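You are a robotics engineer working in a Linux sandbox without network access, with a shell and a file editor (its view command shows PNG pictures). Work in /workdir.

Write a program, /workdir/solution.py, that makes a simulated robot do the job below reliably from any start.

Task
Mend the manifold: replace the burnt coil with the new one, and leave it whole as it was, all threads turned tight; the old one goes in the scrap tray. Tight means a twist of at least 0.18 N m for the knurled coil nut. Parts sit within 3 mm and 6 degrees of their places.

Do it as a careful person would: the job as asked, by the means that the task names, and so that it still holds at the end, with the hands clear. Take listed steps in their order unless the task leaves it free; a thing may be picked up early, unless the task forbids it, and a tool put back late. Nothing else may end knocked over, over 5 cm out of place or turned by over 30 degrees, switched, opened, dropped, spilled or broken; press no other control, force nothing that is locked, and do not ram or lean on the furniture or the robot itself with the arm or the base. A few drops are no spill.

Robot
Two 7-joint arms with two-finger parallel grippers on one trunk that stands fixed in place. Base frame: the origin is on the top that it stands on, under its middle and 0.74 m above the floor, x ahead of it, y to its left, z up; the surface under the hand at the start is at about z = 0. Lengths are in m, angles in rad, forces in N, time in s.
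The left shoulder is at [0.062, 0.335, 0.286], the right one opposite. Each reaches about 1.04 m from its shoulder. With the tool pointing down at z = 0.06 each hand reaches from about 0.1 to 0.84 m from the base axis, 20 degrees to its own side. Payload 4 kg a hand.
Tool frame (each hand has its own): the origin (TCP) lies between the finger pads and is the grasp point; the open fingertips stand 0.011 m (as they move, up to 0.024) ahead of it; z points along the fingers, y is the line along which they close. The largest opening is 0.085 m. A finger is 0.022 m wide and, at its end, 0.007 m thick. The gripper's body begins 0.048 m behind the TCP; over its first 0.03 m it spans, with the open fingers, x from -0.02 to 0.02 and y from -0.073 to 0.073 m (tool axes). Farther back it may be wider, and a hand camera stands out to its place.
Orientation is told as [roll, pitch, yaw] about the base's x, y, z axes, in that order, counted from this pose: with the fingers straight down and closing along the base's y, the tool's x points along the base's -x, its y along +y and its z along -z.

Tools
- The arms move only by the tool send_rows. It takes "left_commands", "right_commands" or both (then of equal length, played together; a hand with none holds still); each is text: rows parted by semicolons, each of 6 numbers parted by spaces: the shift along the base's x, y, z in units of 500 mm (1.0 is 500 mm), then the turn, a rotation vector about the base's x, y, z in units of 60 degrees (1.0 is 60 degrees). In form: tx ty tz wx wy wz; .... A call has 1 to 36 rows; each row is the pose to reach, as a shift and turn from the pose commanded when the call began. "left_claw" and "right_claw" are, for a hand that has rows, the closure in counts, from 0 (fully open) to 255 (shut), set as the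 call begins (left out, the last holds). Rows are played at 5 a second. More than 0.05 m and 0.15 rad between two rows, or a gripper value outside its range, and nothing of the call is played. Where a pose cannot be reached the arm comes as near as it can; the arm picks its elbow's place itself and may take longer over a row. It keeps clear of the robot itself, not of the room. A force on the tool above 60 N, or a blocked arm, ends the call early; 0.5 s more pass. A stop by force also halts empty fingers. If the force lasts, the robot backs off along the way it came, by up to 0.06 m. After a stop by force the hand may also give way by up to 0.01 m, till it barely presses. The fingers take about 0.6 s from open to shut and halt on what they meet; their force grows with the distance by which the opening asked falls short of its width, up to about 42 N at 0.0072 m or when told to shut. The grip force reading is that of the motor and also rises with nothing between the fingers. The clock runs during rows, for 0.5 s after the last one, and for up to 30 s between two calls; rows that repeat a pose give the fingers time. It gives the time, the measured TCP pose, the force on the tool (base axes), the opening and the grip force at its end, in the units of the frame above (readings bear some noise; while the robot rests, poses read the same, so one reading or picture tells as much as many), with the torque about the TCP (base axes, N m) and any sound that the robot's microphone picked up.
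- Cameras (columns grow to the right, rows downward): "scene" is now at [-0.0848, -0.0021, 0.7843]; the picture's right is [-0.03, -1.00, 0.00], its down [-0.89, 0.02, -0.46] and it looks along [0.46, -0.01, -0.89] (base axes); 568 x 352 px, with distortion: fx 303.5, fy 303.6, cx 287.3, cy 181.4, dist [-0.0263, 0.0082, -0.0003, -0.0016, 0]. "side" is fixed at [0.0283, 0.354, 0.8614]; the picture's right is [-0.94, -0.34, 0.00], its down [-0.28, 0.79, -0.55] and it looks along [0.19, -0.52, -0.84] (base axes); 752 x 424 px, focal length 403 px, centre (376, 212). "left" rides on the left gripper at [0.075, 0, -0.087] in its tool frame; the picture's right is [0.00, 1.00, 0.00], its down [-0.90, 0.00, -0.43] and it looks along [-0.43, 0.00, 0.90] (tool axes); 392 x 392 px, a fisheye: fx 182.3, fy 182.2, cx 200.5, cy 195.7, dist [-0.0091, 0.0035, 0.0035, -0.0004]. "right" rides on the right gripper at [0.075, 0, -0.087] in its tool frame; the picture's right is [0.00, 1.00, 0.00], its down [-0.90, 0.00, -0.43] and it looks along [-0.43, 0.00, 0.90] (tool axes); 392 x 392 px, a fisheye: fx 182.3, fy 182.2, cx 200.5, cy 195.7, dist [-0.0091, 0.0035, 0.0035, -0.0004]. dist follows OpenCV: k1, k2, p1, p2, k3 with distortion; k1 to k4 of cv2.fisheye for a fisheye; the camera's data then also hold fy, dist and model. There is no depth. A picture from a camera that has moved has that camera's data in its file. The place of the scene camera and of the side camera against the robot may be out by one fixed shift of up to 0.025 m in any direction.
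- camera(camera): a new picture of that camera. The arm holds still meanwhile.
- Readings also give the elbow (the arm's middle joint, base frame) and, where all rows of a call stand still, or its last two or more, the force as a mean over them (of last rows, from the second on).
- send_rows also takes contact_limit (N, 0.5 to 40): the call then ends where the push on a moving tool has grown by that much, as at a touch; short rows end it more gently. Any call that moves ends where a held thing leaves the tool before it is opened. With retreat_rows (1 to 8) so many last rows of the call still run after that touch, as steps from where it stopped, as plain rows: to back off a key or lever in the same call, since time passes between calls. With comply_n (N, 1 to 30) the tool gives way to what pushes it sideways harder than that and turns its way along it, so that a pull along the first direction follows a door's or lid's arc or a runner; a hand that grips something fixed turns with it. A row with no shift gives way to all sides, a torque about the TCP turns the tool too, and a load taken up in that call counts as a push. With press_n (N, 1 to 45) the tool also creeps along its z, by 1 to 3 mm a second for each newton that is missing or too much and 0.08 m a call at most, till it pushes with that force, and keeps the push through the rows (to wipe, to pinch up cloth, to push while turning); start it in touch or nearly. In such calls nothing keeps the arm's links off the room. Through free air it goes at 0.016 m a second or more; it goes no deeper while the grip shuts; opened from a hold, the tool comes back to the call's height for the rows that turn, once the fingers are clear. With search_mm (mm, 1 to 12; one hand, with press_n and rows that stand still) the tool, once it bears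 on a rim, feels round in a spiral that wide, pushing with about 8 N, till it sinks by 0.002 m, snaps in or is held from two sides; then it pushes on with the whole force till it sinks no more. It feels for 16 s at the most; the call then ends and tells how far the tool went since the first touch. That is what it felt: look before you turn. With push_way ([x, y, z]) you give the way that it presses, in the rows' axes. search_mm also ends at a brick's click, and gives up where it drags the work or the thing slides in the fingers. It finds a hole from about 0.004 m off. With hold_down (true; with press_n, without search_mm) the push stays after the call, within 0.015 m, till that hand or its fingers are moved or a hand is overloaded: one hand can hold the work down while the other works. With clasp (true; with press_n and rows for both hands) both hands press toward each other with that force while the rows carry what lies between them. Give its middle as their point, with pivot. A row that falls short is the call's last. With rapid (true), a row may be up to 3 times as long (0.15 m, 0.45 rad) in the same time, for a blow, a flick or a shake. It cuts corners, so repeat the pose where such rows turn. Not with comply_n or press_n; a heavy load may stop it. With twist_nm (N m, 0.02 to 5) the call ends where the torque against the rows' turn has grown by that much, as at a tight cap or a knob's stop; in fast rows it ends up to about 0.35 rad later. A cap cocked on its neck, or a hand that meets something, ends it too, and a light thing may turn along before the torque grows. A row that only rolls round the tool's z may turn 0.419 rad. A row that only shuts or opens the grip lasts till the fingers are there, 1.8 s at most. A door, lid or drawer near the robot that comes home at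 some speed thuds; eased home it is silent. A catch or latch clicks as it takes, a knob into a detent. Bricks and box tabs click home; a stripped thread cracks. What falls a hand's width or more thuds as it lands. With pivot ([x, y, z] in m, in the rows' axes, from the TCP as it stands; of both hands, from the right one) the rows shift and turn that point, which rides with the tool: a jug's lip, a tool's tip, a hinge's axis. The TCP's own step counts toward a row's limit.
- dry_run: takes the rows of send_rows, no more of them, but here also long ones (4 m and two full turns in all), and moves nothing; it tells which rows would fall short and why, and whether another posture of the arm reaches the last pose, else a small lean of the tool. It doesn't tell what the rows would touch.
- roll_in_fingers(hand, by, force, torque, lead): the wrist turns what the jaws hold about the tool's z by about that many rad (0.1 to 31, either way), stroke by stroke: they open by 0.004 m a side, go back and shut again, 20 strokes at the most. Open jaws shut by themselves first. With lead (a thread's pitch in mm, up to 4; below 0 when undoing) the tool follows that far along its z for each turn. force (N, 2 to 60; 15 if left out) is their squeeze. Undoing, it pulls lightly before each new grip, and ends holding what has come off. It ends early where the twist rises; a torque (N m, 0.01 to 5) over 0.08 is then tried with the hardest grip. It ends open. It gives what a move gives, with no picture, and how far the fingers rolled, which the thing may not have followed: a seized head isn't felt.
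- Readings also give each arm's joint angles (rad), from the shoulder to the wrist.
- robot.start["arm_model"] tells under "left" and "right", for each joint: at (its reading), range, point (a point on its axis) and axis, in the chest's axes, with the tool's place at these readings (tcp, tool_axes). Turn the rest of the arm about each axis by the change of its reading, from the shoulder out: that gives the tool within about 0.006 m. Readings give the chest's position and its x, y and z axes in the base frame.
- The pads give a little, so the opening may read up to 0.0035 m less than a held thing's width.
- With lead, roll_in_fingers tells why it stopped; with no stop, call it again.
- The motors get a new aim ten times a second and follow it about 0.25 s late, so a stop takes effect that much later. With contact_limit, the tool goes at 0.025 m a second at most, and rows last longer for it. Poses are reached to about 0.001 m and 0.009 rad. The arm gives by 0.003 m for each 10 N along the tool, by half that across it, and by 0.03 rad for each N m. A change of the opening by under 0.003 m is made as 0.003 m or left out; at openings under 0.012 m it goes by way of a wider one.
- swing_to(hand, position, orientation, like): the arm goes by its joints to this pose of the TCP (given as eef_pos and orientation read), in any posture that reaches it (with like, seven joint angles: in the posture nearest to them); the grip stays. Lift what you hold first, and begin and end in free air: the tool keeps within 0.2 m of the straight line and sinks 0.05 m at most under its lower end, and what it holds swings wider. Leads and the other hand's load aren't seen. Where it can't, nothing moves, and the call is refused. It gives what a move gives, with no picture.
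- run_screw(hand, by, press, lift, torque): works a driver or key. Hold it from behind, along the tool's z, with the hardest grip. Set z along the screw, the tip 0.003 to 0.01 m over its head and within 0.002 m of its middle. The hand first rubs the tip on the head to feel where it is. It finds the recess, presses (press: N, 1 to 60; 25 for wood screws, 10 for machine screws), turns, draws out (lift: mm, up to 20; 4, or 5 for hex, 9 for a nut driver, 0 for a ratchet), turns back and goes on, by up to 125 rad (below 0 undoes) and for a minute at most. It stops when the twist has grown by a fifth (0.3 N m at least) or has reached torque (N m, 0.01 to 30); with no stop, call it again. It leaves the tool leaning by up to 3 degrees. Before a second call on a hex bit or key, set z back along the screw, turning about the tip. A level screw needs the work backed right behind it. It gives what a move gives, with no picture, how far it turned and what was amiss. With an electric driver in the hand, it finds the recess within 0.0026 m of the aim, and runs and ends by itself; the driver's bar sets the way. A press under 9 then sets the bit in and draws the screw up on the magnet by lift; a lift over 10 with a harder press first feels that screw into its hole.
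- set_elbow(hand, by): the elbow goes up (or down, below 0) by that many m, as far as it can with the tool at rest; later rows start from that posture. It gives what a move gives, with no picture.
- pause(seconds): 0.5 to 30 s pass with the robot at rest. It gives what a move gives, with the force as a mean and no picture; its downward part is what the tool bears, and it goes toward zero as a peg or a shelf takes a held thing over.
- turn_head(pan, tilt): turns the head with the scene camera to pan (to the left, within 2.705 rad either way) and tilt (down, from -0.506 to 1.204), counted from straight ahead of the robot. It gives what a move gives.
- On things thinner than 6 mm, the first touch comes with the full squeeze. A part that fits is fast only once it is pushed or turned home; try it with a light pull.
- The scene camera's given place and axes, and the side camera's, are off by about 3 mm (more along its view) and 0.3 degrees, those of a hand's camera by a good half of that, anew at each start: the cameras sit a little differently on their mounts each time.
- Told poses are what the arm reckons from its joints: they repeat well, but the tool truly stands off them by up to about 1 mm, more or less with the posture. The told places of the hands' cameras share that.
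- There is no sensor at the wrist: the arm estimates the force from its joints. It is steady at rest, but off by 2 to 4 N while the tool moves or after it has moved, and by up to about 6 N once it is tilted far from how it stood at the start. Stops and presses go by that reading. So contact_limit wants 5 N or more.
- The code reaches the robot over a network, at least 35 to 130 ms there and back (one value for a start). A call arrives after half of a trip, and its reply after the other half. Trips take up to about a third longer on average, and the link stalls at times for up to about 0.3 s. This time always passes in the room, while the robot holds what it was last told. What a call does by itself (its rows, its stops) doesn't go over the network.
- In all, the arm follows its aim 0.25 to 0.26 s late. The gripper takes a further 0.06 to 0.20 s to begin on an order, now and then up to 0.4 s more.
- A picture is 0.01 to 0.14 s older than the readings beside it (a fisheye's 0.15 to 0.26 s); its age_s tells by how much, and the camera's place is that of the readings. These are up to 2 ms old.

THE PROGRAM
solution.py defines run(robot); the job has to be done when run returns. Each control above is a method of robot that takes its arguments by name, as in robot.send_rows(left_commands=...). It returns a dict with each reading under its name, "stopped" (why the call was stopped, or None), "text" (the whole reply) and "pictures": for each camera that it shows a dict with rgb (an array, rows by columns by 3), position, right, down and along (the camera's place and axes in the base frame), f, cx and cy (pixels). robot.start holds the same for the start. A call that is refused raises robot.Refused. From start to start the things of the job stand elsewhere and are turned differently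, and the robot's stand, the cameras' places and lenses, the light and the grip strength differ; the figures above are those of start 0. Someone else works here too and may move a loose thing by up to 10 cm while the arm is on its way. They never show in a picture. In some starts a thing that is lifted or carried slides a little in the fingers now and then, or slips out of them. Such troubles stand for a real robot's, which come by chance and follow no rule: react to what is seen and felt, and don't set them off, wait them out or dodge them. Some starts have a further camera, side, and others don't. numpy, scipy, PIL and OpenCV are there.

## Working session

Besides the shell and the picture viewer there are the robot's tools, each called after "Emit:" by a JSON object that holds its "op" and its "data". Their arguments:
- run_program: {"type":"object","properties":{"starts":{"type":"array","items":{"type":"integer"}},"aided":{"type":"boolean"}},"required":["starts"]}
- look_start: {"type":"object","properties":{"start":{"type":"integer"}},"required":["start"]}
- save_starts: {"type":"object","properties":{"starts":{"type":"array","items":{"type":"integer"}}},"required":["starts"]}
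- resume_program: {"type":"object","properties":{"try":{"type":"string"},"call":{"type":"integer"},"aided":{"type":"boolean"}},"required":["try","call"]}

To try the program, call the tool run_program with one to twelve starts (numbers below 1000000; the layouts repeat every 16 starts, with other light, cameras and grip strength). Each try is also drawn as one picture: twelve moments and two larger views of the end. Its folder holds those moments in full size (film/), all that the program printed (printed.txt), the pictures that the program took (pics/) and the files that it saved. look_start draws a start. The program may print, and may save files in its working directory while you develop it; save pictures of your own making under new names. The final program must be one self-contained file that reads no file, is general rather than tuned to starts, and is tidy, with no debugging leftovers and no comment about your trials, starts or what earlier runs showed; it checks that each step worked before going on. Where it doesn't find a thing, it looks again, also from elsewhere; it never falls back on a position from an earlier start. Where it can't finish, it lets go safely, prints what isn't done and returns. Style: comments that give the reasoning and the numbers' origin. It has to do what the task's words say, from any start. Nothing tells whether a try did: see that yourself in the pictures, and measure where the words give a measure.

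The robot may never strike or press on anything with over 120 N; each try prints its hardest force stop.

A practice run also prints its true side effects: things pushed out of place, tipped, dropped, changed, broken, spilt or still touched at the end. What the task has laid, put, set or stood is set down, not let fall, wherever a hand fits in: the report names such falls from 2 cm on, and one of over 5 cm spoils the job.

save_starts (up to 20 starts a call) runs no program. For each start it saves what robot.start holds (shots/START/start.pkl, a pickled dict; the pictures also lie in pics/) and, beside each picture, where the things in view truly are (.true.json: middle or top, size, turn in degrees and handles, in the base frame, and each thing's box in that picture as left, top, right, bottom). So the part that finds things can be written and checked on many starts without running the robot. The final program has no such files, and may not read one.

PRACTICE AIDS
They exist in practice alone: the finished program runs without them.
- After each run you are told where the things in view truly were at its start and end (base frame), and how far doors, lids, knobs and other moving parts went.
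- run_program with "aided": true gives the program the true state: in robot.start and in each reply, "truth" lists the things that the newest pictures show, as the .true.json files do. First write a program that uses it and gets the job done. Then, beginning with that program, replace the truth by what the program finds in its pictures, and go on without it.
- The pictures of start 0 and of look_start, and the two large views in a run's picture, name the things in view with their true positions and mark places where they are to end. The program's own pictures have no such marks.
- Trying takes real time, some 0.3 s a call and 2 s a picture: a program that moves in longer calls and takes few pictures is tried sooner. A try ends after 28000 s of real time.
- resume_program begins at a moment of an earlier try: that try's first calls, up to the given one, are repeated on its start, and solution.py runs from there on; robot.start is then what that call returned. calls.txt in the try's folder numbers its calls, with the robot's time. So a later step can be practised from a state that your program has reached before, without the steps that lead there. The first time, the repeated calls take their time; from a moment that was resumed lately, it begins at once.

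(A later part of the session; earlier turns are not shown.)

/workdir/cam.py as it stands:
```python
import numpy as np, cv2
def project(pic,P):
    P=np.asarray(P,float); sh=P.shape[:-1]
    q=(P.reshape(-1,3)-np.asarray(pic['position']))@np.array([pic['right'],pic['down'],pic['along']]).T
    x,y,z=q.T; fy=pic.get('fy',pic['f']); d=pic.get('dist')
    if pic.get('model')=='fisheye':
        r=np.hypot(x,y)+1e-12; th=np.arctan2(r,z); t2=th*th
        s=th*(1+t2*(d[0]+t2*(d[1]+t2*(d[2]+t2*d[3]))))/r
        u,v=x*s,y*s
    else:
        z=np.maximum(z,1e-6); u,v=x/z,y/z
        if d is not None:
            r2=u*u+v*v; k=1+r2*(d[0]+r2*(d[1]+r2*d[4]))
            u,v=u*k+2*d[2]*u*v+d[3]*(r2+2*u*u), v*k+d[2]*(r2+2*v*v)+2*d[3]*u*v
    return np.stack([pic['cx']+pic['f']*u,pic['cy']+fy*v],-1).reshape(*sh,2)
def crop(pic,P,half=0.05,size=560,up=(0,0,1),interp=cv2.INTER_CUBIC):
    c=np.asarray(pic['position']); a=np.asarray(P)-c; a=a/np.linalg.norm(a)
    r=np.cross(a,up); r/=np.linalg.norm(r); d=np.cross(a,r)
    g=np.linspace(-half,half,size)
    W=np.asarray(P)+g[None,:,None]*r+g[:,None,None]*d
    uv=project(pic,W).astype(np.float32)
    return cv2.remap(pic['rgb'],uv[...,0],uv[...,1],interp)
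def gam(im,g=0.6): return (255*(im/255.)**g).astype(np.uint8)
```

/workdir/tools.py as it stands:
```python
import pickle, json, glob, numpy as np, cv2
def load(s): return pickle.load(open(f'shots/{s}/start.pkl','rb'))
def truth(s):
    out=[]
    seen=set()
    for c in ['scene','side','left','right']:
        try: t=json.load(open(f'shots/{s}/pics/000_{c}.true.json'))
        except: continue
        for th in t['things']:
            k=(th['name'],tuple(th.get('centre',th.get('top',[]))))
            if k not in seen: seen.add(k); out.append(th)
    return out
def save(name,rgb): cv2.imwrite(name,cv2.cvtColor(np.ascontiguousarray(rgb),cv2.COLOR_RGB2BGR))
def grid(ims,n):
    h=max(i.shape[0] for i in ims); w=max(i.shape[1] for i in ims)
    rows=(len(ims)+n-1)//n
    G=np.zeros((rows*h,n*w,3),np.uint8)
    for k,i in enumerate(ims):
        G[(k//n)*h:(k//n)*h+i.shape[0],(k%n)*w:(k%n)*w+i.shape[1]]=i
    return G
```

```bash
cd /workdir && ls -la . dev runs | head -120 && cat dev/lib2.py
```

```text
.:
total 60
drwxr-xr-x  8 agent agent  4096 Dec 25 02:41 .
drwxr-xr-x 22 root  root   4096 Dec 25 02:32 ..
-rw-r--r--  1 agent agent  1172 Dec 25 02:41 cam.py
drwxr-xr-x  2 agent agent  4096 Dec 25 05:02 dev
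drwxr-xr-x  2 agent agent  4096 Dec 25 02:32 pics
drwxr-xr-x 40 agent agent  4096 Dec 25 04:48 runs
drwxr-xr-x 38 agent agent  4096 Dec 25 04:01 shots
-rw-r--r--  1 agent agent   427 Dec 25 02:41 show.py
-rw-r--r--  1 agent agent 16124 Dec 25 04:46 solution.py
drwxr-xr-x  3 agent agent  4096 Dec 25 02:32 start0
-rw-r--r--  1 agent agent   822 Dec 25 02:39 tools.py
drwxr-xr-x  2 agent agent  4096 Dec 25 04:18 v

dev:
total 144
drwxr-xr-x 2 agent agent  4096 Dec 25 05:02 .
drwxr-xr-x 8 agent agent  4096 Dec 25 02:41 ..
-rw-r--r-- 1 agent agent  2148 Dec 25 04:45 events.py
-rw-r--r-- 1 agent agent  2370 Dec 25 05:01 fitman.py
-rw-r--r-- 1 agent agent  2026 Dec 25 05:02 fitman2.py
-rw-r--r-- 1 agent agent   605 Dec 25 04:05 genlay.py
-rw-r--r-- 1 agent agent  1048 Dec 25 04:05 lay.py
-rw-r--r-- 1 agent agent  3599 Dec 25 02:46 lib0.py
-rw-r--r-- 1 agent agent  3589 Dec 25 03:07 lib1.py
-rw-r--r-- 1 agent agent  5222 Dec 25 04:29 lib2.py
-rw-r--r-- 1 agent agent  3343 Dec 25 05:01 man.pkl
-rw-r--r-- 1 agent agent  1020 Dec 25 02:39 p1.py
-rw-r--r-- 1 agent agent  1104 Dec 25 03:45 p10.py
-rw-r--r-- 1 agent agent   992 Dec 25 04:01 p11.py
-rw-r--r-- 1 agent agent  1947 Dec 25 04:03 p12.py
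-rw-r--r-- 1 agent agent  2339 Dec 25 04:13 p13.py
-rw-r--r-- 1 agent agent 13242 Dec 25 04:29 p14.py
-rw-r--r-- 1 agent agent 10902 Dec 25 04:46 p15.py
-rw-r--r-- 1 agent agent  1879 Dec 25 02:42 p2.py
-rw-r--r-- 1 agent agent   426 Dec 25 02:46 p3.py
-rw-r--r-- 1 agent agent  1041 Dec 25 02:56 p4.py
-rw-r--r-- 1 agent agent  1537 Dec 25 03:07 p5.py
-rw-r--r-- 1 agent agent   630 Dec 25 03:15 p6.py
-rw-r--r-- 1 agent agent  1211 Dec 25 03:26 p7.py
-rw-r--r-- 1 agent agent   485 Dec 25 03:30 p8.py
-rw-r--r-- 1 agent agent   949 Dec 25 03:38 p9.py
-rw-r--r-- 1 agent agent  1441 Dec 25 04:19 t_free.py
-rw-r--r-- 1 agent agent   521 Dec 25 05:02 v1.py
-rw-r--r-- 1 agent agent  7340 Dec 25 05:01 vis0.py

runs:
total 160
drwxr-xr-x 40 agent agent 4096 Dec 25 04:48 .
drwxr-xr-x  8 agent agent 4096 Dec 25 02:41 ..
drwxr-xr-x  4 agent agent 4096 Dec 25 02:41 002_start0
drwxr-xr-x  4 agent agent 4096 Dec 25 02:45 003_start0
drwxr-xr-x  4 agent agent 4096 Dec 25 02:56 004_start0
drwxr-xr-x  4 agent agent 4096 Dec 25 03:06 005_start0
drwxr-xr-x  4 agent agent 4096 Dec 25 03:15 006_start0
drwxr-xr-x  4 agent agent 4096 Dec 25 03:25 007_start0
drwxr-xr-x  4 agent agent 4096 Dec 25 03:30 008_start0
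drwxr-xr-x  4 agent agent 4096 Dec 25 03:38 009_start0
drwxr-xr-x  4 agent agent 4096 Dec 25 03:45 010_start0
drwxr-xr-x  4 agent agent 4096 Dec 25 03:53 011_start0
drwxr-xr-x  4 agent agent 4096 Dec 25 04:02 013_start9
drwxr-xr-x  4 agent agent 4096 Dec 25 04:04 014_start9
drwxr-xr-x  4 agent agent 4096 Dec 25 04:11 015_start0
drwxr-xr-x  4 agent agent 4096 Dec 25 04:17 016_start0
drwxr-xr-x  4 agent agent 4096 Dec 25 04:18 016_start1
drwxr-xr-x  4 agent agent 4096 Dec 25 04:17 016_start7
drwxr-xr-x  4 agent agent 4096 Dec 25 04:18 016_start9
drwxr-xr-x  4 agent agent 4096 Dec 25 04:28 017_start6
drwxr-xr-x  4 agent agent 4096 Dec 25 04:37 018_start0
drwxr-xr-x  4 agent agent 4096 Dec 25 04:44 018_start1
drwxr-xr-x  4 agent agent 4096 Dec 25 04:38 018_start10
drwxr-xr-x  4 agent agent 4096 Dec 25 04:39 018_start11
drwxr-xr-x  4 agent agent 4096 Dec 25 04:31 018_start2
drwxr-xr-x  4 agent agent 4096 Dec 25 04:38 018_start3
drwxr-xr-x  4 agent agent 4096 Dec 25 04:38 018_start4
drwxr-xr-x  4 agent agent 4096 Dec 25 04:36 018_start5
drwxr-xr-x  4 agent agent 4096 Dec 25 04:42 018_start6
drwxr-xr-x  4 agent agent 4096 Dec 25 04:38 018_start7
drwxr-xr-x  4 agent agent 4096 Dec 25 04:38 018_start8
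drwxr-xr-x  4 agent agent 4096 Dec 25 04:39 018_start9
drwxr-xr-x  4 agent agent 4096 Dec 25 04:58 019_start22
drwxr-xr-x  4 agent agent 4096 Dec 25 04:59 019_start26
drwxr-xr-x  4 agent agent 4096 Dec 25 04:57 019_start28
drwxr-xr-x  4 agent agent 4096 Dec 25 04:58 019_start29
drwxr-xr-x  4 agent agent 4096 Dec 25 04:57 019_start30
drwxr-xr-x  4 agent agent 4096 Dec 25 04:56 019_start31
drwxr-xr-x  4 agent agent 4096 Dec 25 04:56 019_start33
drwxr-xr-x  4 agent agent 4096 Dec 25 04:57 019_start39
import numpy as np, cv2, pickle, time
from scipy.spatial.transform import Rotation as Rot
UP=np.array([0,0,1.]); TOOL_DOWN=np.diag([-1.,1.,-1.])
def rot(v): return Rot.from_rotvec(v).as_matrix()
def rotvec(R): return Rot.from_matrix(R).as_rotvec()
def wrap(a): return (a+np.pi)%(2*np.pi)-np.pi
def unit(a): return np.array([np.cos(a),np.sin(a),0.])
def tool(yaw,lean=(0,0,0)): return rot(lean)@rot(UP*yaw)@TOOL_DOWN
def split(R):
    ax=np.cross(-UP,R[:,2]); s=np.linalg.norm(ax)
    lean=ax/max(s,1e-9)*np.arctan2(s,-R[2,2])
    F=rot(-lean)@R@TOOL_DOWN
    return np.arctan2(F[1,0],F[0,0]),lean
def extra(d):
    skip=('clock','left_','right_','chest','head pan','left joints','right joints')
    return ' | '.join(l for l in d['text'].split('\n') if not l.startswith(skip))
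class World:
    def __init__(s,robot):
        s.robot=robot; s.last=dict(robot.start); s.shots=[]; s.log=[]; s.T={}; s.n=0
        if 'left_eef_pos' not in s.last: s.call('pause',seconds=0.5)
        s.seen(robot.start)
        s.arm={h:Arm(s,h) for h in('left','right')}
    def seen(s,d):
        for t in d.get('truth') or []:
            if 'centre' in t: s.T[t['name']]=t
    def call(s,name,**kw):
        d=getattr(s.robot,name)(**kw); s.n+=1
        if name!='dry_run':
            s.last.update(d); s.seen(d)
            s.log.append(dict(n=s.n,call=name,kw={k:v for k,v in kw.items() if 'commands' not in k},**{k:v for k,v in d.items() if k!='pictures'}))
        return d
    def cam(s,c,tag=''):
        d=s.call('camera',camera=c); p=d['pictures'][c]
        s.shots.append(dict(tag=tag,cam=c,pic=p,n=s.n,truth=d.get('truth'),read={k:v for k,v in s.last.items() if k not in('pictures','truth','arm_model')}))
        return p
    def dump(s):
        pickle.dump(s.shots,open('shots.pkl','wb')); pickle.dump(s.log,open('log.pkl','wb'))
class Arm:
    def __init__(s,w,side):
        s.w=w; s.side=side; s.sign=1 if side=='left' else -1; s.base=np.array([0.06,0.33*s.sign,0]); s.aim=(s.p,s.R)
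    def get(s,k): return s.w.last[s.side+'_'+k]
    @property
    def p(s): return np.array(s.get('eef_pos'))
    @property
    def R(s): return Rot.from_euler('xyz',s.get('orientation')).as_matrix()@TOOL_DOWN
    def polar(s,p): d=np.asarray(p)[:2]-s.base[:2]; return np.hypot(*d),np.arctan2(d[1],d[0])
    def at(s,r,az,z): return s.base+r*unit(az)+z*UP
    def rel(s,p,R): return (split(R)[0]-s.polar(p-0.3095*R[:,2])[1])%(2*np.pi)
    def like(s,p,R):
        w=p-0.3095*R[:,2]; r,az=s.polar(w); a,c=0.4208,0.3143; dz=w[2]-0.286; rel=s.rel(p,R)
        q4=np.arccos(np.clip((r*r+dz*dz-a*a-c*c)/(2*a*c),-1,1)); q2=np.arctan2(r,dz)-np.arctan2(c*np.sin(q4),a+c*np.cos(q4))
        return [float(x) for x in(-s.sign*az,q2,0,q4,0,np.pi-q2-q4,s.sign*(np.pi-rel))]
    def swing(s,p,R):
        d=s.w.call('swing_to',hand=s.side,position=[float(x) for x in p],orientation=[float(x) for x in Rot.from_matrix(R@TOOL_DOWN).as_euler('xyz')],like=s.like(p,R))
        s.aim=(p,R); return d
    def text(s,poses,p0,R0):
        rows=[]; prev=np.zeros(3)
        for p,R in poses:
            v=rotvec(R@R0.T); n=np.linalg.norm(v)
            if n>1e-6:
                alt=v*(1-2*np.pi/n)
                if np.linalg.norm(alt-prev)<np.linalg.norm(v-prev): v=alt
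            prev=v; rows.append(' '.join('%.6f'%x for x in np.r_[(p-p0)/0.5,v/np.radians(60)]))
        return {s.side+'_commands':'; '.join(rows)}
    def path(s,stops,step=0.04,turn=0.13):
        out=[]; p0,R0=s.aim
        for p1,R1 in stops:
            (y0,l0),(y1,l1)=split(R0),split(R1)
            az0,az1=(s.polar(p-0.3095*R[:,2])[1] for p,R in((p0,R0),(p1,R1)))
            dy=s.rel(p1,R1)-s.rel(p0,R0)+az1-az0
            if abs(wrap(dy))<0.2: dy=wrap(dy)
            n=int(np.ceil(max(np.linalg.norm(p1-p0)/step,np.hypot(dy,np.linalg.norm(l1-l0))/turn,1)))
            out+=[(p0+(p1-p0)*t,tool(y0+dy*t,l0+(l1-l0)*t)) for t in np.arange(1,n+1)/n]
            p0,R0=p1,R1
        return out
    def play(s,poses,**kw):
        for k in range(0,len(poses),36):
            part=poses[k:k+36]
            d=s.w.call('send_rows',**s.text(part,*s.aim),**kw)
            if d['stopped'] or 'out of reach' in d['text']:
                v=part[-1][0]-s.aim[0]
                if 'lies on the row' in d['text'] and np.linalg.norm(rotvec(part[-1][1]@s.aim[1].T))<1e-3: s.aim=(s.aim[0]+v*((s.p-s.aim[0])@v)/(v@v),s.aim[1])
                else: s.aim=(s.p,s.R)
                break
            s.aim=(s.p,s.R) if 'press_n' in kw or 'comply_n' in kw else part[-1]
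        return d
    def go(s,*stops,step=0.04,turn=0.13,**kw): return s.play(s.path(stops,step,turn),**kw)
    def dry(s,*stops):
        try: return s.w.call('dry_run',**s.text(s.path(stops,0.5,0.8),*s.aim))['text']
        except s.w.robot.Refused as e: return 'refused '+str(e)
    def can(s,*stops): return 'every row' in s.dry(*stops)
    def grip(s,w,hold=2): return s.play([s.aim]*hold,**{s.side+'_claw':int(round(np.clip((0.085-w)/0.085*255,0,255)))})
    def rep(s,tag=''):
        g=s.get
        print(tag,s.side[0],'#%d'%s.w.n,'t',s.w.last['clock'],'p',g('eef_pos'),'o',g('orientation'),'F',g('contact_force'),'T',g('torque'),'w',g('grip_width'),'q',np.round(g('joint angles'),2).tolist(),extra(s.w.last))
```

```bash
cd /workdir && cat dev/p14.py && cat dev/vis0.py
```

```text
def project(pic,P):
    P=np.asarray(P,float); sh=P.shape[:-1]
    q=(P.reshape(-1,3)-np.asarray(pic['position']))@np.array([pic['right'],pic['down'],pic['along']]).T
    x,y,z=q.T; fy=pic.get('fy',pic['f']); d=pic.get('dist')
    if pic.get('model')=='fisheye':
        r=np.hypot(x,y)+1e-12; th=np.arctan2(r,z); t2=th*th
        s=th*(1+t2*(d[0]+t2*(d[1]+t2*(d[2]+t2*d[3]))))/r
        u,v=x*s,y*s
    else:
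        z=np.maximum(z,1e-6); u,v=x/z,y/z
        if d is not None:
            r2=u*u+v*v; k=1+r2*(d[0]+r2*(d[1]+r2*d[4]))
            u,v=u*k+2*d[2]*u*v+d[3]*(r2+2*u*u), v*k+d[2]*(r2+2*v*v)+2*d[3]*u*v
    return np.stack([pic['cx']+pic['f']*u,pic['cy']+fy*v],-1).reshape(*sh,2)
CELL=0.004
G=np.stack(np.meshgrid(np.arange(0.5,-0.12,-CELL),np.arange(0.75,-0.85,-CELL),[0.],indexing='ij'),-1)[:,:,0]
def bare(pic):
    uv=project(pic,G).astype(np.float32)
    im=cv2.GaussianBlur(cv2.remap(pic['rgb'],uv[...,0],uv[...,1],cv2.INTER_LINEAR).astype(np.float32),(0,0),1.0)
    L=np.log(im+8); lum=L.mean(-1); ch=L-lum[...,None]
    core=(G[...,0]>0)&(G[...,0]<0.35)&(np.abs(G[...,1])<0.4)&(lum>np.log(60))
    g=np.hypot(cv2.Sobel(lum,-1,1,0),cv2.Sobel(lum,-1,0,1))/8
    ref=np.median(ch[core&(g<0.01)],0)
    m=(np.linalg.norm(ch-ref,axis=-1)<0.07)&(g<0.03)&(lum>np.log(50))
    return cv2.morphologyEx(m.astype(np.uint8),cv2.MORPH_OPEN,cv2.getStructuringElement(cv2.MORPH_ELLIPSE,(15,15)))
class Fail(Exception): pass
OUT=[]
def say(*a): OUT.append(' '.join(str(x) for x in a))
def rep(a,tag):
    g=a.get
    say(tag,a.side[0],'#%d'%a.w.n,'t',a.w.last['clock'],'p',g('eef_pos'),'o',g('orientation'),'F',g('contact_force'),'T',g('torque'),'w',g('grip_width'),extra(a.w.last))
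class Job:
    def __init__(s,robot):
        s.w=World(robot); s.L,s.R=s.w.arm['left'],s.w.arm['right']; s.used=[]
    def tr(s,name,near=None):
        c=[t for t in s.w.last.get('truth') or [] if t['name']==name]
        if near is not None: c=sorted(c,key=lambda t:np.linalg.norm(np.array(t['centre'])[:2]-near[:2]))[:1]; c=[t for t in c if np.linalg.norm(np.array(t['centre'])[:2]-near[:2])<0.12]
        if not c and near is None: c=[s.w.T[name]]
        if not c: raise Fail('no '+name)
        return np.array(c[0]['centre']),np.radians(c[0]['yaw']),c[0]['tilt']
    def stem(s):
        c,y,_=s.tr('manifold base'); p=c-0.0418*unit(y); p[2]=0; return p,y+np.pi/2
    def park(s,a):
        if abs(a.polar(a.p)[1]-a.sign*1.6)<0.1: return
        a.go((np.r_[a.p[:2],max(a.p[2],0.3)],a.R)); s.ready(a)
        az=a.sign*1.6; a.swing(a.at(0.48,az,0.42),tool(az+np.pi))
    def ready(s,a):
        az=-a.sign*0.9; a.swing(a.at(0.38,az,0.42),tool(az+np.pi))
    def use(s,a):
        o=s.L if a is s.R else s.R
        s.park(o)
        if abs(a.polar(a.p)[1]-a.sign*1.6)<0.1: s.ready(a)
    def chk(s,d,tag):
        if d['stopped'] or 'out of reach' in d['text']: say('!!',tag,extra(d)); raise Fail(tag+' '+extra(d))
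    def travel(s,a,p,R):
        H=0.19; st=[]
        if a.p[2]<H-0.02: z=a.R[:,2]; st.append((a.p+z*(H-a.p[2])/z[2],a.R))
        if p[2]<H: z=R[:,2]; st.append((p+z*(H-p[2])/z[2],R))
        return st+[(p,R)]
    def goto(s,a,p,R): s.chk(a.go(*s.travel(a,p,R)),'goto')
    def fine(s,a,p,R):
        if np.linalg.norm(a.p-p)>0.0012 or np.linalg.norm(rotvec(a.R@R.T))>0.012:
            say('rebase',(a.p-p).round(4)); a.aim=(a.p,a.R); s.chk(a.go((p,R)),'fine')
    def spot(s,arms,near,yaws):
        ok=s.room>0.045
        for a in arms: r=np.linalg.norm(G-a.base,axis=-1); ok&=(r>0.28)&(r<0.66)
        for a in (s.L,s.R): ok&=np.linalg.norm(G-a.base,axis=-1)>0.17
        ok&=(np.linalg.norm(G,axis=-1)>0.17)&(G[...,0]<0.30)&(G[...,0]>0.06)
        c,y,_=s.tr('manifold base'); c[2]=0
        ok&=np.hypot(np.maximum(np.abs((G-c)@unit(y))-0.055,0),(G-c)@unit(y+np.pi/2))>0.11
        for u in s.used: ok&=np.linalg.norm(G-u,axis=-1)>0.08
        P=G[ok]; 
        if not len(P): raise Fail('no spot')
        p=P[np.argmin(np.linalg.norm(P-near,axis=1))]; s.used.append(p); say('spot',p.round(3),len(P)); return p
    def pick(s,a,p,R,pre,width,tag,lift=0.04):
        a.grip(pre,1)
        s.goto(a,p-0.045*R[:,2],R); s.w.cam(a.side,tag+' before')
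        s.chk(a.go((p-0.015*R[:,2],R),step=0.02),tag); s.fine(a,p-0.015*R[:,2],R)
        s.chk(a.go((p,R),contact_limit=10),tag+' down'); s.fine(a,p,R)
        s.w.cam(a.side,tag+' open')
        a.grip(0,3); rep(a,tag+' gripped'); s.w.cam(a.side,tag+' gripped')
        if abs(a.get('grip_width')-width)>0.003: raise Fail(tag+' width')
        g=(a.p,a.R)
        s.chk(a.go((p+UP*lift,R),step=0.008),tag+' lift'); rep(a,tag+' lifted'); s.w.cam(a.side,tag+' lifted')
        return g
    def put(s,a,p,R,opening,tag):
        s.goto(a,p+UP*0.035,R); s.w.cam(a.side,tag+' carried')
        s.chk(a.go((p+UP*0.008,R),step=0.02),tag)
        d=a.go((p-UP*0.01,R),step=0.002,contact_limit=6); rep(a,tag+' touch')
        g=(a.p,a.R)
        a.grip(opening,3); a.go((a.p-0.045*a.R[:,2],a.R),step=0.02); s.w.cam(a.side,tag+' put')
        return g
    def yaw_at(s,a,p,yaws):
        for y in yaws:
            if 0.35<a.rel(p,tool(y))<5.9 and a.can(*s.travel(a,p,tool(y))): return y
        raise Fail('no yaw')
    def sweep(s,a,p):
        y0=split(a.R)[0]; r0=a.rel(a.p,a.R); out=[]
        for sg,lim in((-1,r0-0.45),(1,5.85-r0)):
            ys=y0+sg*np.arange(0.2,lim,0.2)
            if not len(ys): out.append(y0); continue
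            t=s.w.call('dry_run',**a.text([(p,tool(y)) for y in ys],*a.aim))['text']
            n=len(ys)
            if 'every' not in t:
                import re; n=int(re.search(r'row (\d+)',t).group(1))-3
            out.append(ys[n-1] if n>0 else y0)
        say('sweep',np.round(out,2)); return out
    def turn(s,a,p0,y0,p1,y1,rate=0.28,**kw):
        n=max(1,int(np.ceil(abs(y1-y0)/rate)))
        return a.play([(p0+(p1-p0)*t,tool(y0+(y1-y0)*t)) for t in np.arange(1,n+1)/n],**kw)
    def run(s):
        w=s.w; L,Rr=s.L,s.R
        for a in(L,Rr): a.go((np.r_[a.p[:2],0.42],a.R))
        for a in(L,Rr): az=a.sign*1.6; a.swing(a.at(0.48,az,0.42),tool(az+np.pi))
        w.call('turn_head',pan=0.0,tilt=1.15); pics=[w.cam('scene','survey'),w.cam('right','survey')]
        L.grip(0,1); L.swing(np.array([0.28,0,0.42]),tool(np.pi)); pics.append(w.cam('left','survey'))
        s.room=cv2.distanceTransform(bare(pics[0])|bare(pics[2]),cv2.DIST_L2,5)*CELL
        a=L; st,psi=s.stem(); tray=np.array(w.T['scrap tray']['centre']) if 'scrap tray' in w.T else None
        yw=s.yaw_at(a,st+UP*0.083,[psi,psi+np.pi]); Rw=tool(yw); say('yaw',yw-psi)
        a.grip(0.04,1)
        for dy in (np.pi/2,np.pi,0) if yw==psi else (-np.pi/2,np.pi/4,0):
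            if a.can(*s.travel(a,st+UP*0.17,tool(yw+dy))): s.goto(a,st+UP*0.17,tool(yw+dy)); w.cam('left','calib')
        # elbow
        st,psi=s.stem()
        s.pick(a,st+UP*0.118,Rw,0.04,0.0158,'elbow',0.025)
        pe=s.spot([a],st,0); ye=s.yaw_at(a,pe+UP*0.025,[yw,yw+np.pi/2,yw-np.pi/2,yw+np.pi])
        ge=s.put(a,pe+UP*0.0246,tool(ye),0.04,'elbow')
        # nut
        st,psi=s.stem(); p=st+UP*0.1025
        s.goto(a,p+UP*0.045,Rw); w.cam('left','nut before'); s.chk(a.go((p,Rw),contact_limit=10),'nut down'); s.fine(a,p,Rw)
        lo,hi=s.sweep(a,p); y=split(a.R)[0]; tot=0
        while True:
            s.chk(s.turn(a,p,y,p,lo),'back'); s.fine(a,p,tool(lo)); a.grip(0,2); rep(a,'nut grip')
            p1=p+UP*(hi-lo)/2/np.pi*0.00125
            s.chk(s.turn(a,p,lo,p1,hi),'undo'); tot+=hi-lo; p=p1; y=hi; rep(a,'undone %.2f'%(tot/2/np.pi))
            if tot>6.7*2*np.pi: break
            a.grip(0.036,2)
        w.cam('left','nut gripped')
        s.chk(a.go((a.aim[0]+UP*0.035,a.aim[1]),step=0.004,contact_limit=8),'nut lift'); rep(a,'nut lifted'); w.cam('left','nut lifted')
        pn=s.spot([a],st,0); yn=s.yaw_at(a,pn+UP*0.025,[yw,yw+np.pi/2,yw-np.pi/2,yw+np.pi])
        gn=s.put(a,pn+UP*0.0247,tool(yn),0.045,'nut')
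        # burnt coil
        st,psi=s.stem()
        s.pick(a,st+UP*0.083,Rw,0.05,0.0333,'burnt',0.075)
        tray=s.tr('scrap tray')[0]; tray[2]=0
        if a.polar(tray)[0]<0.7:
            yt=s.yaw_at(a,tray+UP*0.045,[yw,yw+np.pi/2,yw-np.pi/2,yw+np.pi]); s.put(a,tray+UP*0.045,tool(yt),0.045,'burnt')
        else:
            pr=s.spot([L,Rr],st,0); yt=s.yaw_at(a,pr+UP*0.041,[yw,yw+np.pi/2,yw-np.pi/2,yw+np.pi]); s.put(a,pr+UP*0.041,tool(yt),0.05,'burnt relay')
            s.use(Rr); Rr.grip(0.05,1); s.goto(Rr,pr+UP*0.2,tool(Rr.polar(pr)[1]+np.pi)); w.cam('right','burnt look'); c,cy,_=s.tr('burnt coil',pr); c=c+0.002*unit(cy+np.pi/2); c[2]=0.041
            yr=s.yaw_at(Rr,c,[cy+np.pi/2,cy-np.pi/2]); s.pick(Rr,c,tool(yr),0.05,0.0333,'burnt2')
            tray=s.tr('scrap tray')[0]; tray[2]=0; r,az=Rr.polar(tray); t=Rr.at(max(r,0.255),az,0.045)
            Rr.go((Rr.p+UP*0.15,Rr.R)); Rr.swing(Rr.at(0.3,0.5,0.35),tool(0.5+np.pi)); Rr.swing(Rr.at(0.27,az,0.3),tool(az+np.pi)); w.cam('right','tray look')
            s.put(Rr,t,tool(az+np.pi),0.045,'burnt2'); Rr.go((Rr.p+UP*0.25,Rr.R)); Rr.swing(Rr.at(0.48,-1.6,0.42),tool(-1.6+np.pi)); s.used.pop()
        # new coil
        c,cy,tilt=s.tr('new coil')
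        if tilt>3 or not 0.25<a.polar(c)[0]<0.7:
            b=Rr if L.polar(c)[0]<0.25 else L
            s.use(b); b.grip(0.07,1)
            def plan():
                for lean in (0,10,20,30):
                    for k in (1,3):
                        for j in ((0,4,2,6,1,3,5,7) if lean else [0]):
                            R=tool(cy+k*np.pi/2,unit(cy+k*np.pi/2+j*np.pi/4)*np.radians(lean)); g=c-0.0235*R[:,2]
                            if 0.3<b.rel(g,R)<6 and b.can(*s.travel(b,g,R)): return g,R
                raise Fail('no grasp')
            g,R=plan(); s.goto(b,g-0.1*R[:,2],R); w.cam(b.side,'coil look'); c2,cy,tilt=s.tr('new coil')
            if np.linalg.norm(c2-c)>0.002: say('MOVED coil',c,c2); c=c2; g,R=plan()
            s.pick(b,g,R,0.065,0.0333,'fetch')
            pr=s.spot([L,b],st,0); lean=split(R)[1]; y0=split(R)[0]
            dy=wrap(psi-np.pi/2-cy); best=None
            for dd in (dy,dy+np.pi,dy+np.pi/2,dy-np.pi/2):
                R2=rot(UP*dd)@R
                if 0.3<b.rel(pr,R2)<6 and b.can(*s.travel(b,pr+UP*0.0175-0.0235*R2[:,2],R2)): break
            s.put(b,pr+UP*0.0175-0.0235*R2[:,2],R2,0.06,'fetch')
            b.go((b.p+UP*0.1,b.R)); s.use(a); s.goto(a,pr+UP*0.2,Rw); w.cam('left','coil look2')
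            c,cy,tilt=s.tr('new coil')
        else:
            s.goto(a,np.r_[c[:2],0.2],Rw); w.cam('left','coil look2'); c2,cy,tilt=s.tr('new coil')
            if np.linalg.norm(c2-c)>0.002: say('MOVED coil',c,c2); c=c2
        g=c+0.002*unit(cy+np.pi/2)+UP*0.0235; yc=cy+np.pi/2+(yw-psi if abs(wrap(yw-psi))>1 else 0)
        s.pick(a,g,tool(yc),0.055,0.0333,'coil')
        st,psi=s.stem(); s.insert(a,st+UP*0.083,Rw,0.044,'coil',8); a.grip(0.05,3); a.go((a.p+UP*0.07,a.R),step=0.02); w.cam('left','coil on')
        # nut on
        s.goto(a,gn[0]+UP*0.1,gn[1]); w.cam('left','nut look'); c,_,tilt=s.tr('knurled coil nut',gn[0])
        if np.linalg.norm((c-gn[0])[:2])>0.002: say('MOVED nut',gn[0],c,tilt); gn=(np.r_[c[:2],0.0247],gn[1])
        s.pick(a,gn[0]+UP*0.0005,gn[1],0.045,0.0256,'nut2')
        st,psi=s.stem(); p=st+UP*0.111
        s.insert(a,p,Rw,0.012,'nut',5); p=a.aim[0]
        lo,hi=s.sweep(a,p); y=split(a.R)[0]; tot=0
        for k in range(20):
            d=s.turn(a,p,y,p,lo,rate=0.14,press_n=4,twist_nm=0.3) if k==0 else s.turn(a,p,y,p-UP*(y-lo)/2/np.pi*0.00125,lo,rate=0.2,twist_nm=0.3)
            ye_=y-(y-split(a.R)[0]+0.1)%(2*np.pi)+0.1; tot+=y-ye_; rep(a,'done up %.2f'%(tot/2/np.pi)); p=np.r_[p[:2],max(a.p[2],0.1025)]
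            if d['stopped']: break
            a.grip(0.036,2); s.chk(s.turn(a,p,lo,p,hi),'back'); s.fine(a,p,tool(hi)); a.grip(0,2); y=hi
        a.grip(0.04,3); a.go((a.p+UP*0.05,a.R),step=0.02); w.cam('left','nut on')
        # elbow on
        s.goto(a,ge[0]+UP*0.1,ge[1]); w.cam('left','elbow look'); c,ey,tilt=s.tr('drain elbow',ge[0]); c=c-0.007*unit(ey+np.pi/2)
        if np.linalg.norm((c-ge[0])[:2])>0.002: say('MOVED elbow',ge[0],c,tilt); ge=(np.r_[c[:2],0.0246],tool(ey+np.pi/2+yw-psi))
        s.pick(a,ge[0]+UP*0.0005,ge[1],0.04,0.0158,'elbow2')
        st,psi=s.stem(); s.insert(a,st+UP*0.118,Rw,0.0115,'elbow',18); a.grip(0.04,3); a.go((a.p+UP*0.05,a.R),step=0.02); w.cam('left','end')
        a.go((a.p+UP*0.12,a.R))
    def insert(s,a,p,R,depth,tag,force):
        s.goto(a,p+UP*(depth+0.015),R); s.w.cam(a.side,tag+' over')
        s.chk(a.go((p+UP*(depth+0.004),R)),tag); s.fine(a,p+UP*(depth+0.004),R); s.w.cam(a.side,tag+' close')
        d=a.go((p-UP*0.006,R),step=0.002,contact_limit=max(force,6)); rep(a,tag+' in, left %.4f'%(a.p[2]-p[2]))
        for k in range(3):
            if a.p[2]-p[2]<0.003: break
            d=a.play([a.aim]*3,press_n=max(force,8),search_mm=3); rep(a,tag+' search, left %.4f'%(a.p[2]-p[2]))
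        s.w.cam(a.side,tag+' seated')
        if a.p[2]-p[2]>0.003: raise Fail(tag+' not in')
def run(robot):
    j=Job(robot)
    try: j.run()
    except Fail as e:
        print('FAIL',e)
        for c in('left','right','scene'): j.w.cam(c,'fail')
    finally:
        j.w.dump(); open('out.txt','w').write('\n'.join(OUT)); print('\n'.join(l[:150] for l in OUT if 'MOVED' in l))
import sys; sys.path.insert(0,'/workdir')
import numpy as np, cv2, pickle, glob
from scipy.spatial.transform import Rotation as Rot
from cam import project, crop, gam
from tools import save, grid
UP=np.array([0,0,1.]); TOOL_DOWN=np.diag([-1.,1.,-1.])
def rot(v): return Rot.from_rotvec(v).as_matrix()
def unit(a): return np.array([np.cos(a),np.sin(a),0.])
MM=1e-3
class Solid:
    """convex prism: polygon (ccw) in the plane of the two axes after `axis`, from lo to hi"""
    def __init__(s,poly,axis,lo,hi,paint,smooth=False,step=1.5,name=''):
        poly=np.array(poly,float); n=len(poly); s.paint=paint; s.name=name
        put=lambda uv,w: np.roll(np.column_stack([np.broadcast_to(w,len(uv)),uv]),axis,1)
        A,B=put(poly,lo)*MM,put(poly,hi)*MM; d=np.roll(poly,-1,0)-poly
        side=put(np.c_[d[:,1],-d[:,0]]/np.linalg.norm(d,axis=1)[:,None],0); cap=np.eye(3)[axis]
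        s.normal=np.vstack([side,-cap,cap]); s.offset=np.r_[(side*A).sum(1),-lo*MM,hi*MM]
        s.edges=[]
        for i in range(n):
            j=(i+1)%n
            s.edges+=[(A[i],A[j],side[i],-cap,0),(B[i],B[j],side[i],cap,0),(A[j],B[j],side[i],side[j],int(smooth))]
def box(x,y,z,paint,name=''): return Solid([(x[0],y[0]),(x[1],y[0]),(x[1],y[1]),(x[0],y[1])],2,*z,paint,name=name)
def rod(c,r,axis,span,paint,n=20,smooth=True,phase=0,name=''):
    a=np.arange(n)*2*np.pi/n+phase
    return Solid(np.array(c)+r*np.c_[np.cos(a),np.sin(a)],axis,*span,paint,smooth,name=name)
def edges(solids,counts=None,step=0.0015):
    E=[(k,)+e for k,s in enumerate(solids) for e in s.edges]
    if counts is None: counts=[max(1,int(np.linalg.norm(e[2]-e[1])/step)) for e in E]
    idx=np.repeat(np.arange(len(E)),counts); t=np.concatenate([(np.arange(n)+0.5)/n for n in counts])[:,None]
    a,b,n1,n2=(np.array([e[i] for e in E])[idx] for i in(1,2,3,4))
    d=(b-a)/np.linalg.norm(b-a,axis=1)[:,None]
    return dict(p=a+t*(b-a),t=d,n1=n1,n2=n2,smooth=np.array([e[5] for e in E])[idx]>0,own=np.array([e[0] for e in E])[idx],eid=idx),counts
def hidden(solids,P,eye,own=None,eps=2e-4):
    D=eye-P; D/=np.linalg.norm(D,axis=1)[:,None]; out=np.zeros(len(P),bool)
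    for k,s in enumerate(solids):
        num=s.offset-1e-5-P@s.normal.T; den=D@s.normal.T
        with np.errstate(divide='ignore',invalid='ignore'): t=num/den
        t0=np.where(den<0,t,0).max(1); t1=np.where(den>0,t,1).min(1)
        hit=t1>np.maximum(t0,0)+eps
        if own is not None: hit&=own!=k
        out|=hit
    return out
def visible(solids,E,eye):
    v=eye-E['p']; f1=(v*E['n1']).sum(1)>0; f2=(v*E['n2']).sum(1)>0
    ok=np.where(E['smooth'],f1!=f2,f1|f2); i=np.flatnonzero(ok)
    ok[i]=~hidden(solids,E['p'][i],eye,E['own'][i]); return ok,f1!=f2
D=dict(px=88,py=52,pz=4,bx=60,by=15,bz=38,wx=64,wy0=19,wy1=22,wz=52,sx=42,portz=22,portr=4,portx=80,fpr=3,fpy=36,
  cx=16.5,cy=12.5,ch=35,kx=15.5,ky=17,kz=1,qx=12,qy=21,qz0=5,qz1=30,hr=5.3,nr=13,nh=13,nhr=4,er=8,eh=20,sr=3.5,sz=14,sy=22,ez=93,cz=42,lx0=-80,lx1=-5,ly0=-48,ly1=-36)
def coil(D,o=(0,0,0)):
    x,y,z=o; h=D['ch']
    return [box((x-D['cx'],x+D['cx']),(-D['cy'],D['cy']),(z,z+h),'metal','band'),box((x-D['kx'],x+D['kx']),(-D['ky'],D['ky']),(z+D['kz'],z+h-D['kz']),'black','body'),
            box((x-D['qx'],x+D['qx']),(-D['qy'],-D['ky']),(z+D['qz0'],z+D['qz1']),'black','plug')]
def hole(c,r,z): return rod(c,r,2,(z-0.01,z+0.02),'hole',name='hole')
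def nut(D,o=(0,0,0)): return [rod(o[:2],D['nr'],2,(o[2],o[2]+D['nh']),'white',12,name='nut')]
def elbow(D,o=(0,0,0)): return [rod(o[:2],D['er'],2,(o[2],o[2]+D['eh']),'green',name='elbow'),rod((o[2]+D['sz'],o[0]),D['sr'],1,(0,D['sy']),'green',12,name='spout')]
def manifold(D,parts=('coil','nut','elbow')):
    S=[box((-D['px'],D['px']),(-D['py'],D['py']),(0,D['pz']),'grey','plate'),box((-D['bx'],D['bx']),(-D['by'],D['by']),(D['pz'],D['bz']),'brass','block'),
       box((-D['wx'],D['wx']),(D['wy0'],D['wy1']),(D['pz'],D['wz']),'grey','wall'),rod((0,D['portz']),D['portr'],0,(-D['portx'],D['portx']),'brass',12,name='port'),
       rod((D['portz'],0),D['fpr'],1,(-D['fpy'],0),'brass',12,name='fport'),box((D['lx0'],D['lx1']),(D['ly0'],D['ly1']),(D['pz'],D['pz']+0.05),'white','label')]
    for x,has in((D['sx'],('coil','nut','elbow')),(-D['sx'],parts)):
        if 'coil' in has: S+=coil(D,(x,0,D['cz']))
        if 'nut' in has: S+=nut(D,(x,0,D['cz']+D['ch']))
        if 'elbow' in has: S+=elbow(D,(x,0,D['ez']))
    return S
def crop_map(pic,P,half,size,up=(0,0,1)):
    c=np.asarray(pic['position']); a=np.asarray(P)-c; dist=np.linalg.norm(a); a=a/dist
    r=np.cross(a,up); r/=np.linalg.norm(r); d=np.cross(a,r)
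    def f(W):
        q=W-c; s=dist/(q@a); return (np.c_[q@r*s,q@d*s]/half+1)/2*(size-1)
    return f
def overlay(pic,solids,p,R,centre,half,size,col=(255,0,255),im=None,up=(0,0,1)):
    if im is None: im=gam(crop(pic,centre,half,size,up),0.75).copy()
    E,_=edges(solids,step=0.001); ok,_=visible(solids,E,(np.asarray(pic['position'])-p)@R)
    for u in crop_map(pic,centre,half,size,up)(E['p'][ok]@R.T+p): cv2.circle(im,(int(round(u[0])),int(round(u[1]))),1,col,-1)
    return im
def tpose(x,name):
    t=[t for t in x['truth'] if t['name']==name][0]; return np.array(t['centre']),np.radians(t['yaw'])
def tip(w): return 0.011+np.sqrt(0.0571**2-(0.0376-(0.085-w)/2)**2)-0.043
def fingers(w,m=1.0):
    h,t=w*500,tip(w)*1000; S=[]
    for s in(-1,1):
        S+=[box((-11-m,11+m),sorted((s*(h-m),s*(h+8+m))),(t-40,t+m),'hand'),box((-12,12),sorted((s*(h+4),s*(h+18))),(t-45,t-4),'hand'),box((-22,22),sorted((s*(h+2),s*(h+45))),(-90,t-34),'hand')]
    return S+[box((-42,42),(-45,45),(-150,-46),'hand')]
def toolpose(x):
    h=x['cam']; r=x['read']; return np.array(r[h+'_eef_pos']),Rot.from_euler('xyz',r[h+'_orientation']).as_matrix()@TOOL_DOWN
def corrected(pic,c):
    A=np.array([pic['right'],pic['down'],pic['along']]).T; B=A@rot(c[3:])
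    return {**pic,'position':np.asarray(pic['position'])+A@c[:3],'right':B[:,0],'down':B[:,1],'along':B[:,2]}
def grads(pic):
    im=cv2.GaussianBlur(pic['rgb'].astype(np.float32),(0,0),0.6)
    return np.dstack([cv2.Sobel(im,-1,1,0,ksize=1)/2,cv2.Sobel(im,-1,0,1,ksize=1)/2])
def samp(im,uv):
    uv=uv.astype(np.float32); sh=uv.shape[:-1]; u=uv.reshape(len(uv),-1,2)
    return np.dstack([cv2.remap(im[...,k:k+3],u[...,0],u[...,1],cv2.INTER_CUBIC) for k in range(0,im.shape[2],3)]).reshape(*sh,-1)
def measure(G,uv,n,sig):
    s=np.linspace(-2.5,2.5,21)*max(sig,0.8)
    g=samp(G,uv[:,None]+s[None,:,None]*n[:,None])
    m=np.linalg.norm(g[...,:3]*n[:,None,None,0]+g[...,3:]*n[:,None,None,1],axis=-1)
    sc=m*np.exp(-s**2/(2*(1.5*sig)**2)); 
    pk=np.zeros_like(m,bool); pk[:,1:-1]=(m[:,1:-1]>=m[:,:-2])&(m[:,1:-1]>m[:,2:])
    k=np.clip(np.argmax(sc*pk,1),1,19); i=np.arange(len(m)); a,b,c=m[i,k-1],m[i,k],m[i,k+1]
    off=s[k]+(s[1]-s[0])*np.clip(0.5*(a-c)/np.minimum(a-2*b+c,-1e-6),-1,1)
    return off,np.where(pk.any(1),b,0)
def active(x,pic,solids,E,p,R):
    eye=np.asarray(pic['position']); ok,sil=visible(solids,E,(eye-p)@R)
    W=E['p']@R.T+p; uv=project(pic,W); ok&=np.linalg.norm(uv-[pic['cx'],pic['cy']],axis=1)<185
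    tp,tR=toolpose(x); i=np.flatnonzero(ok)
    ok[i]=~hidden(fingers(x['read'][x['cam']+'_grip_width']),(W[i]-tp)@tR,(eye-tp)@tR)
    i=np.flatnonzero(ok); t=project(pic,W[i]+1e-4*E['t'][i]@R.T)-uv[i]; L=np.linalg.norm(t,axis=1)
    return i,uv[i],np.c_[-t[:,1],t[:,0]]/L[:,None],L*15
```

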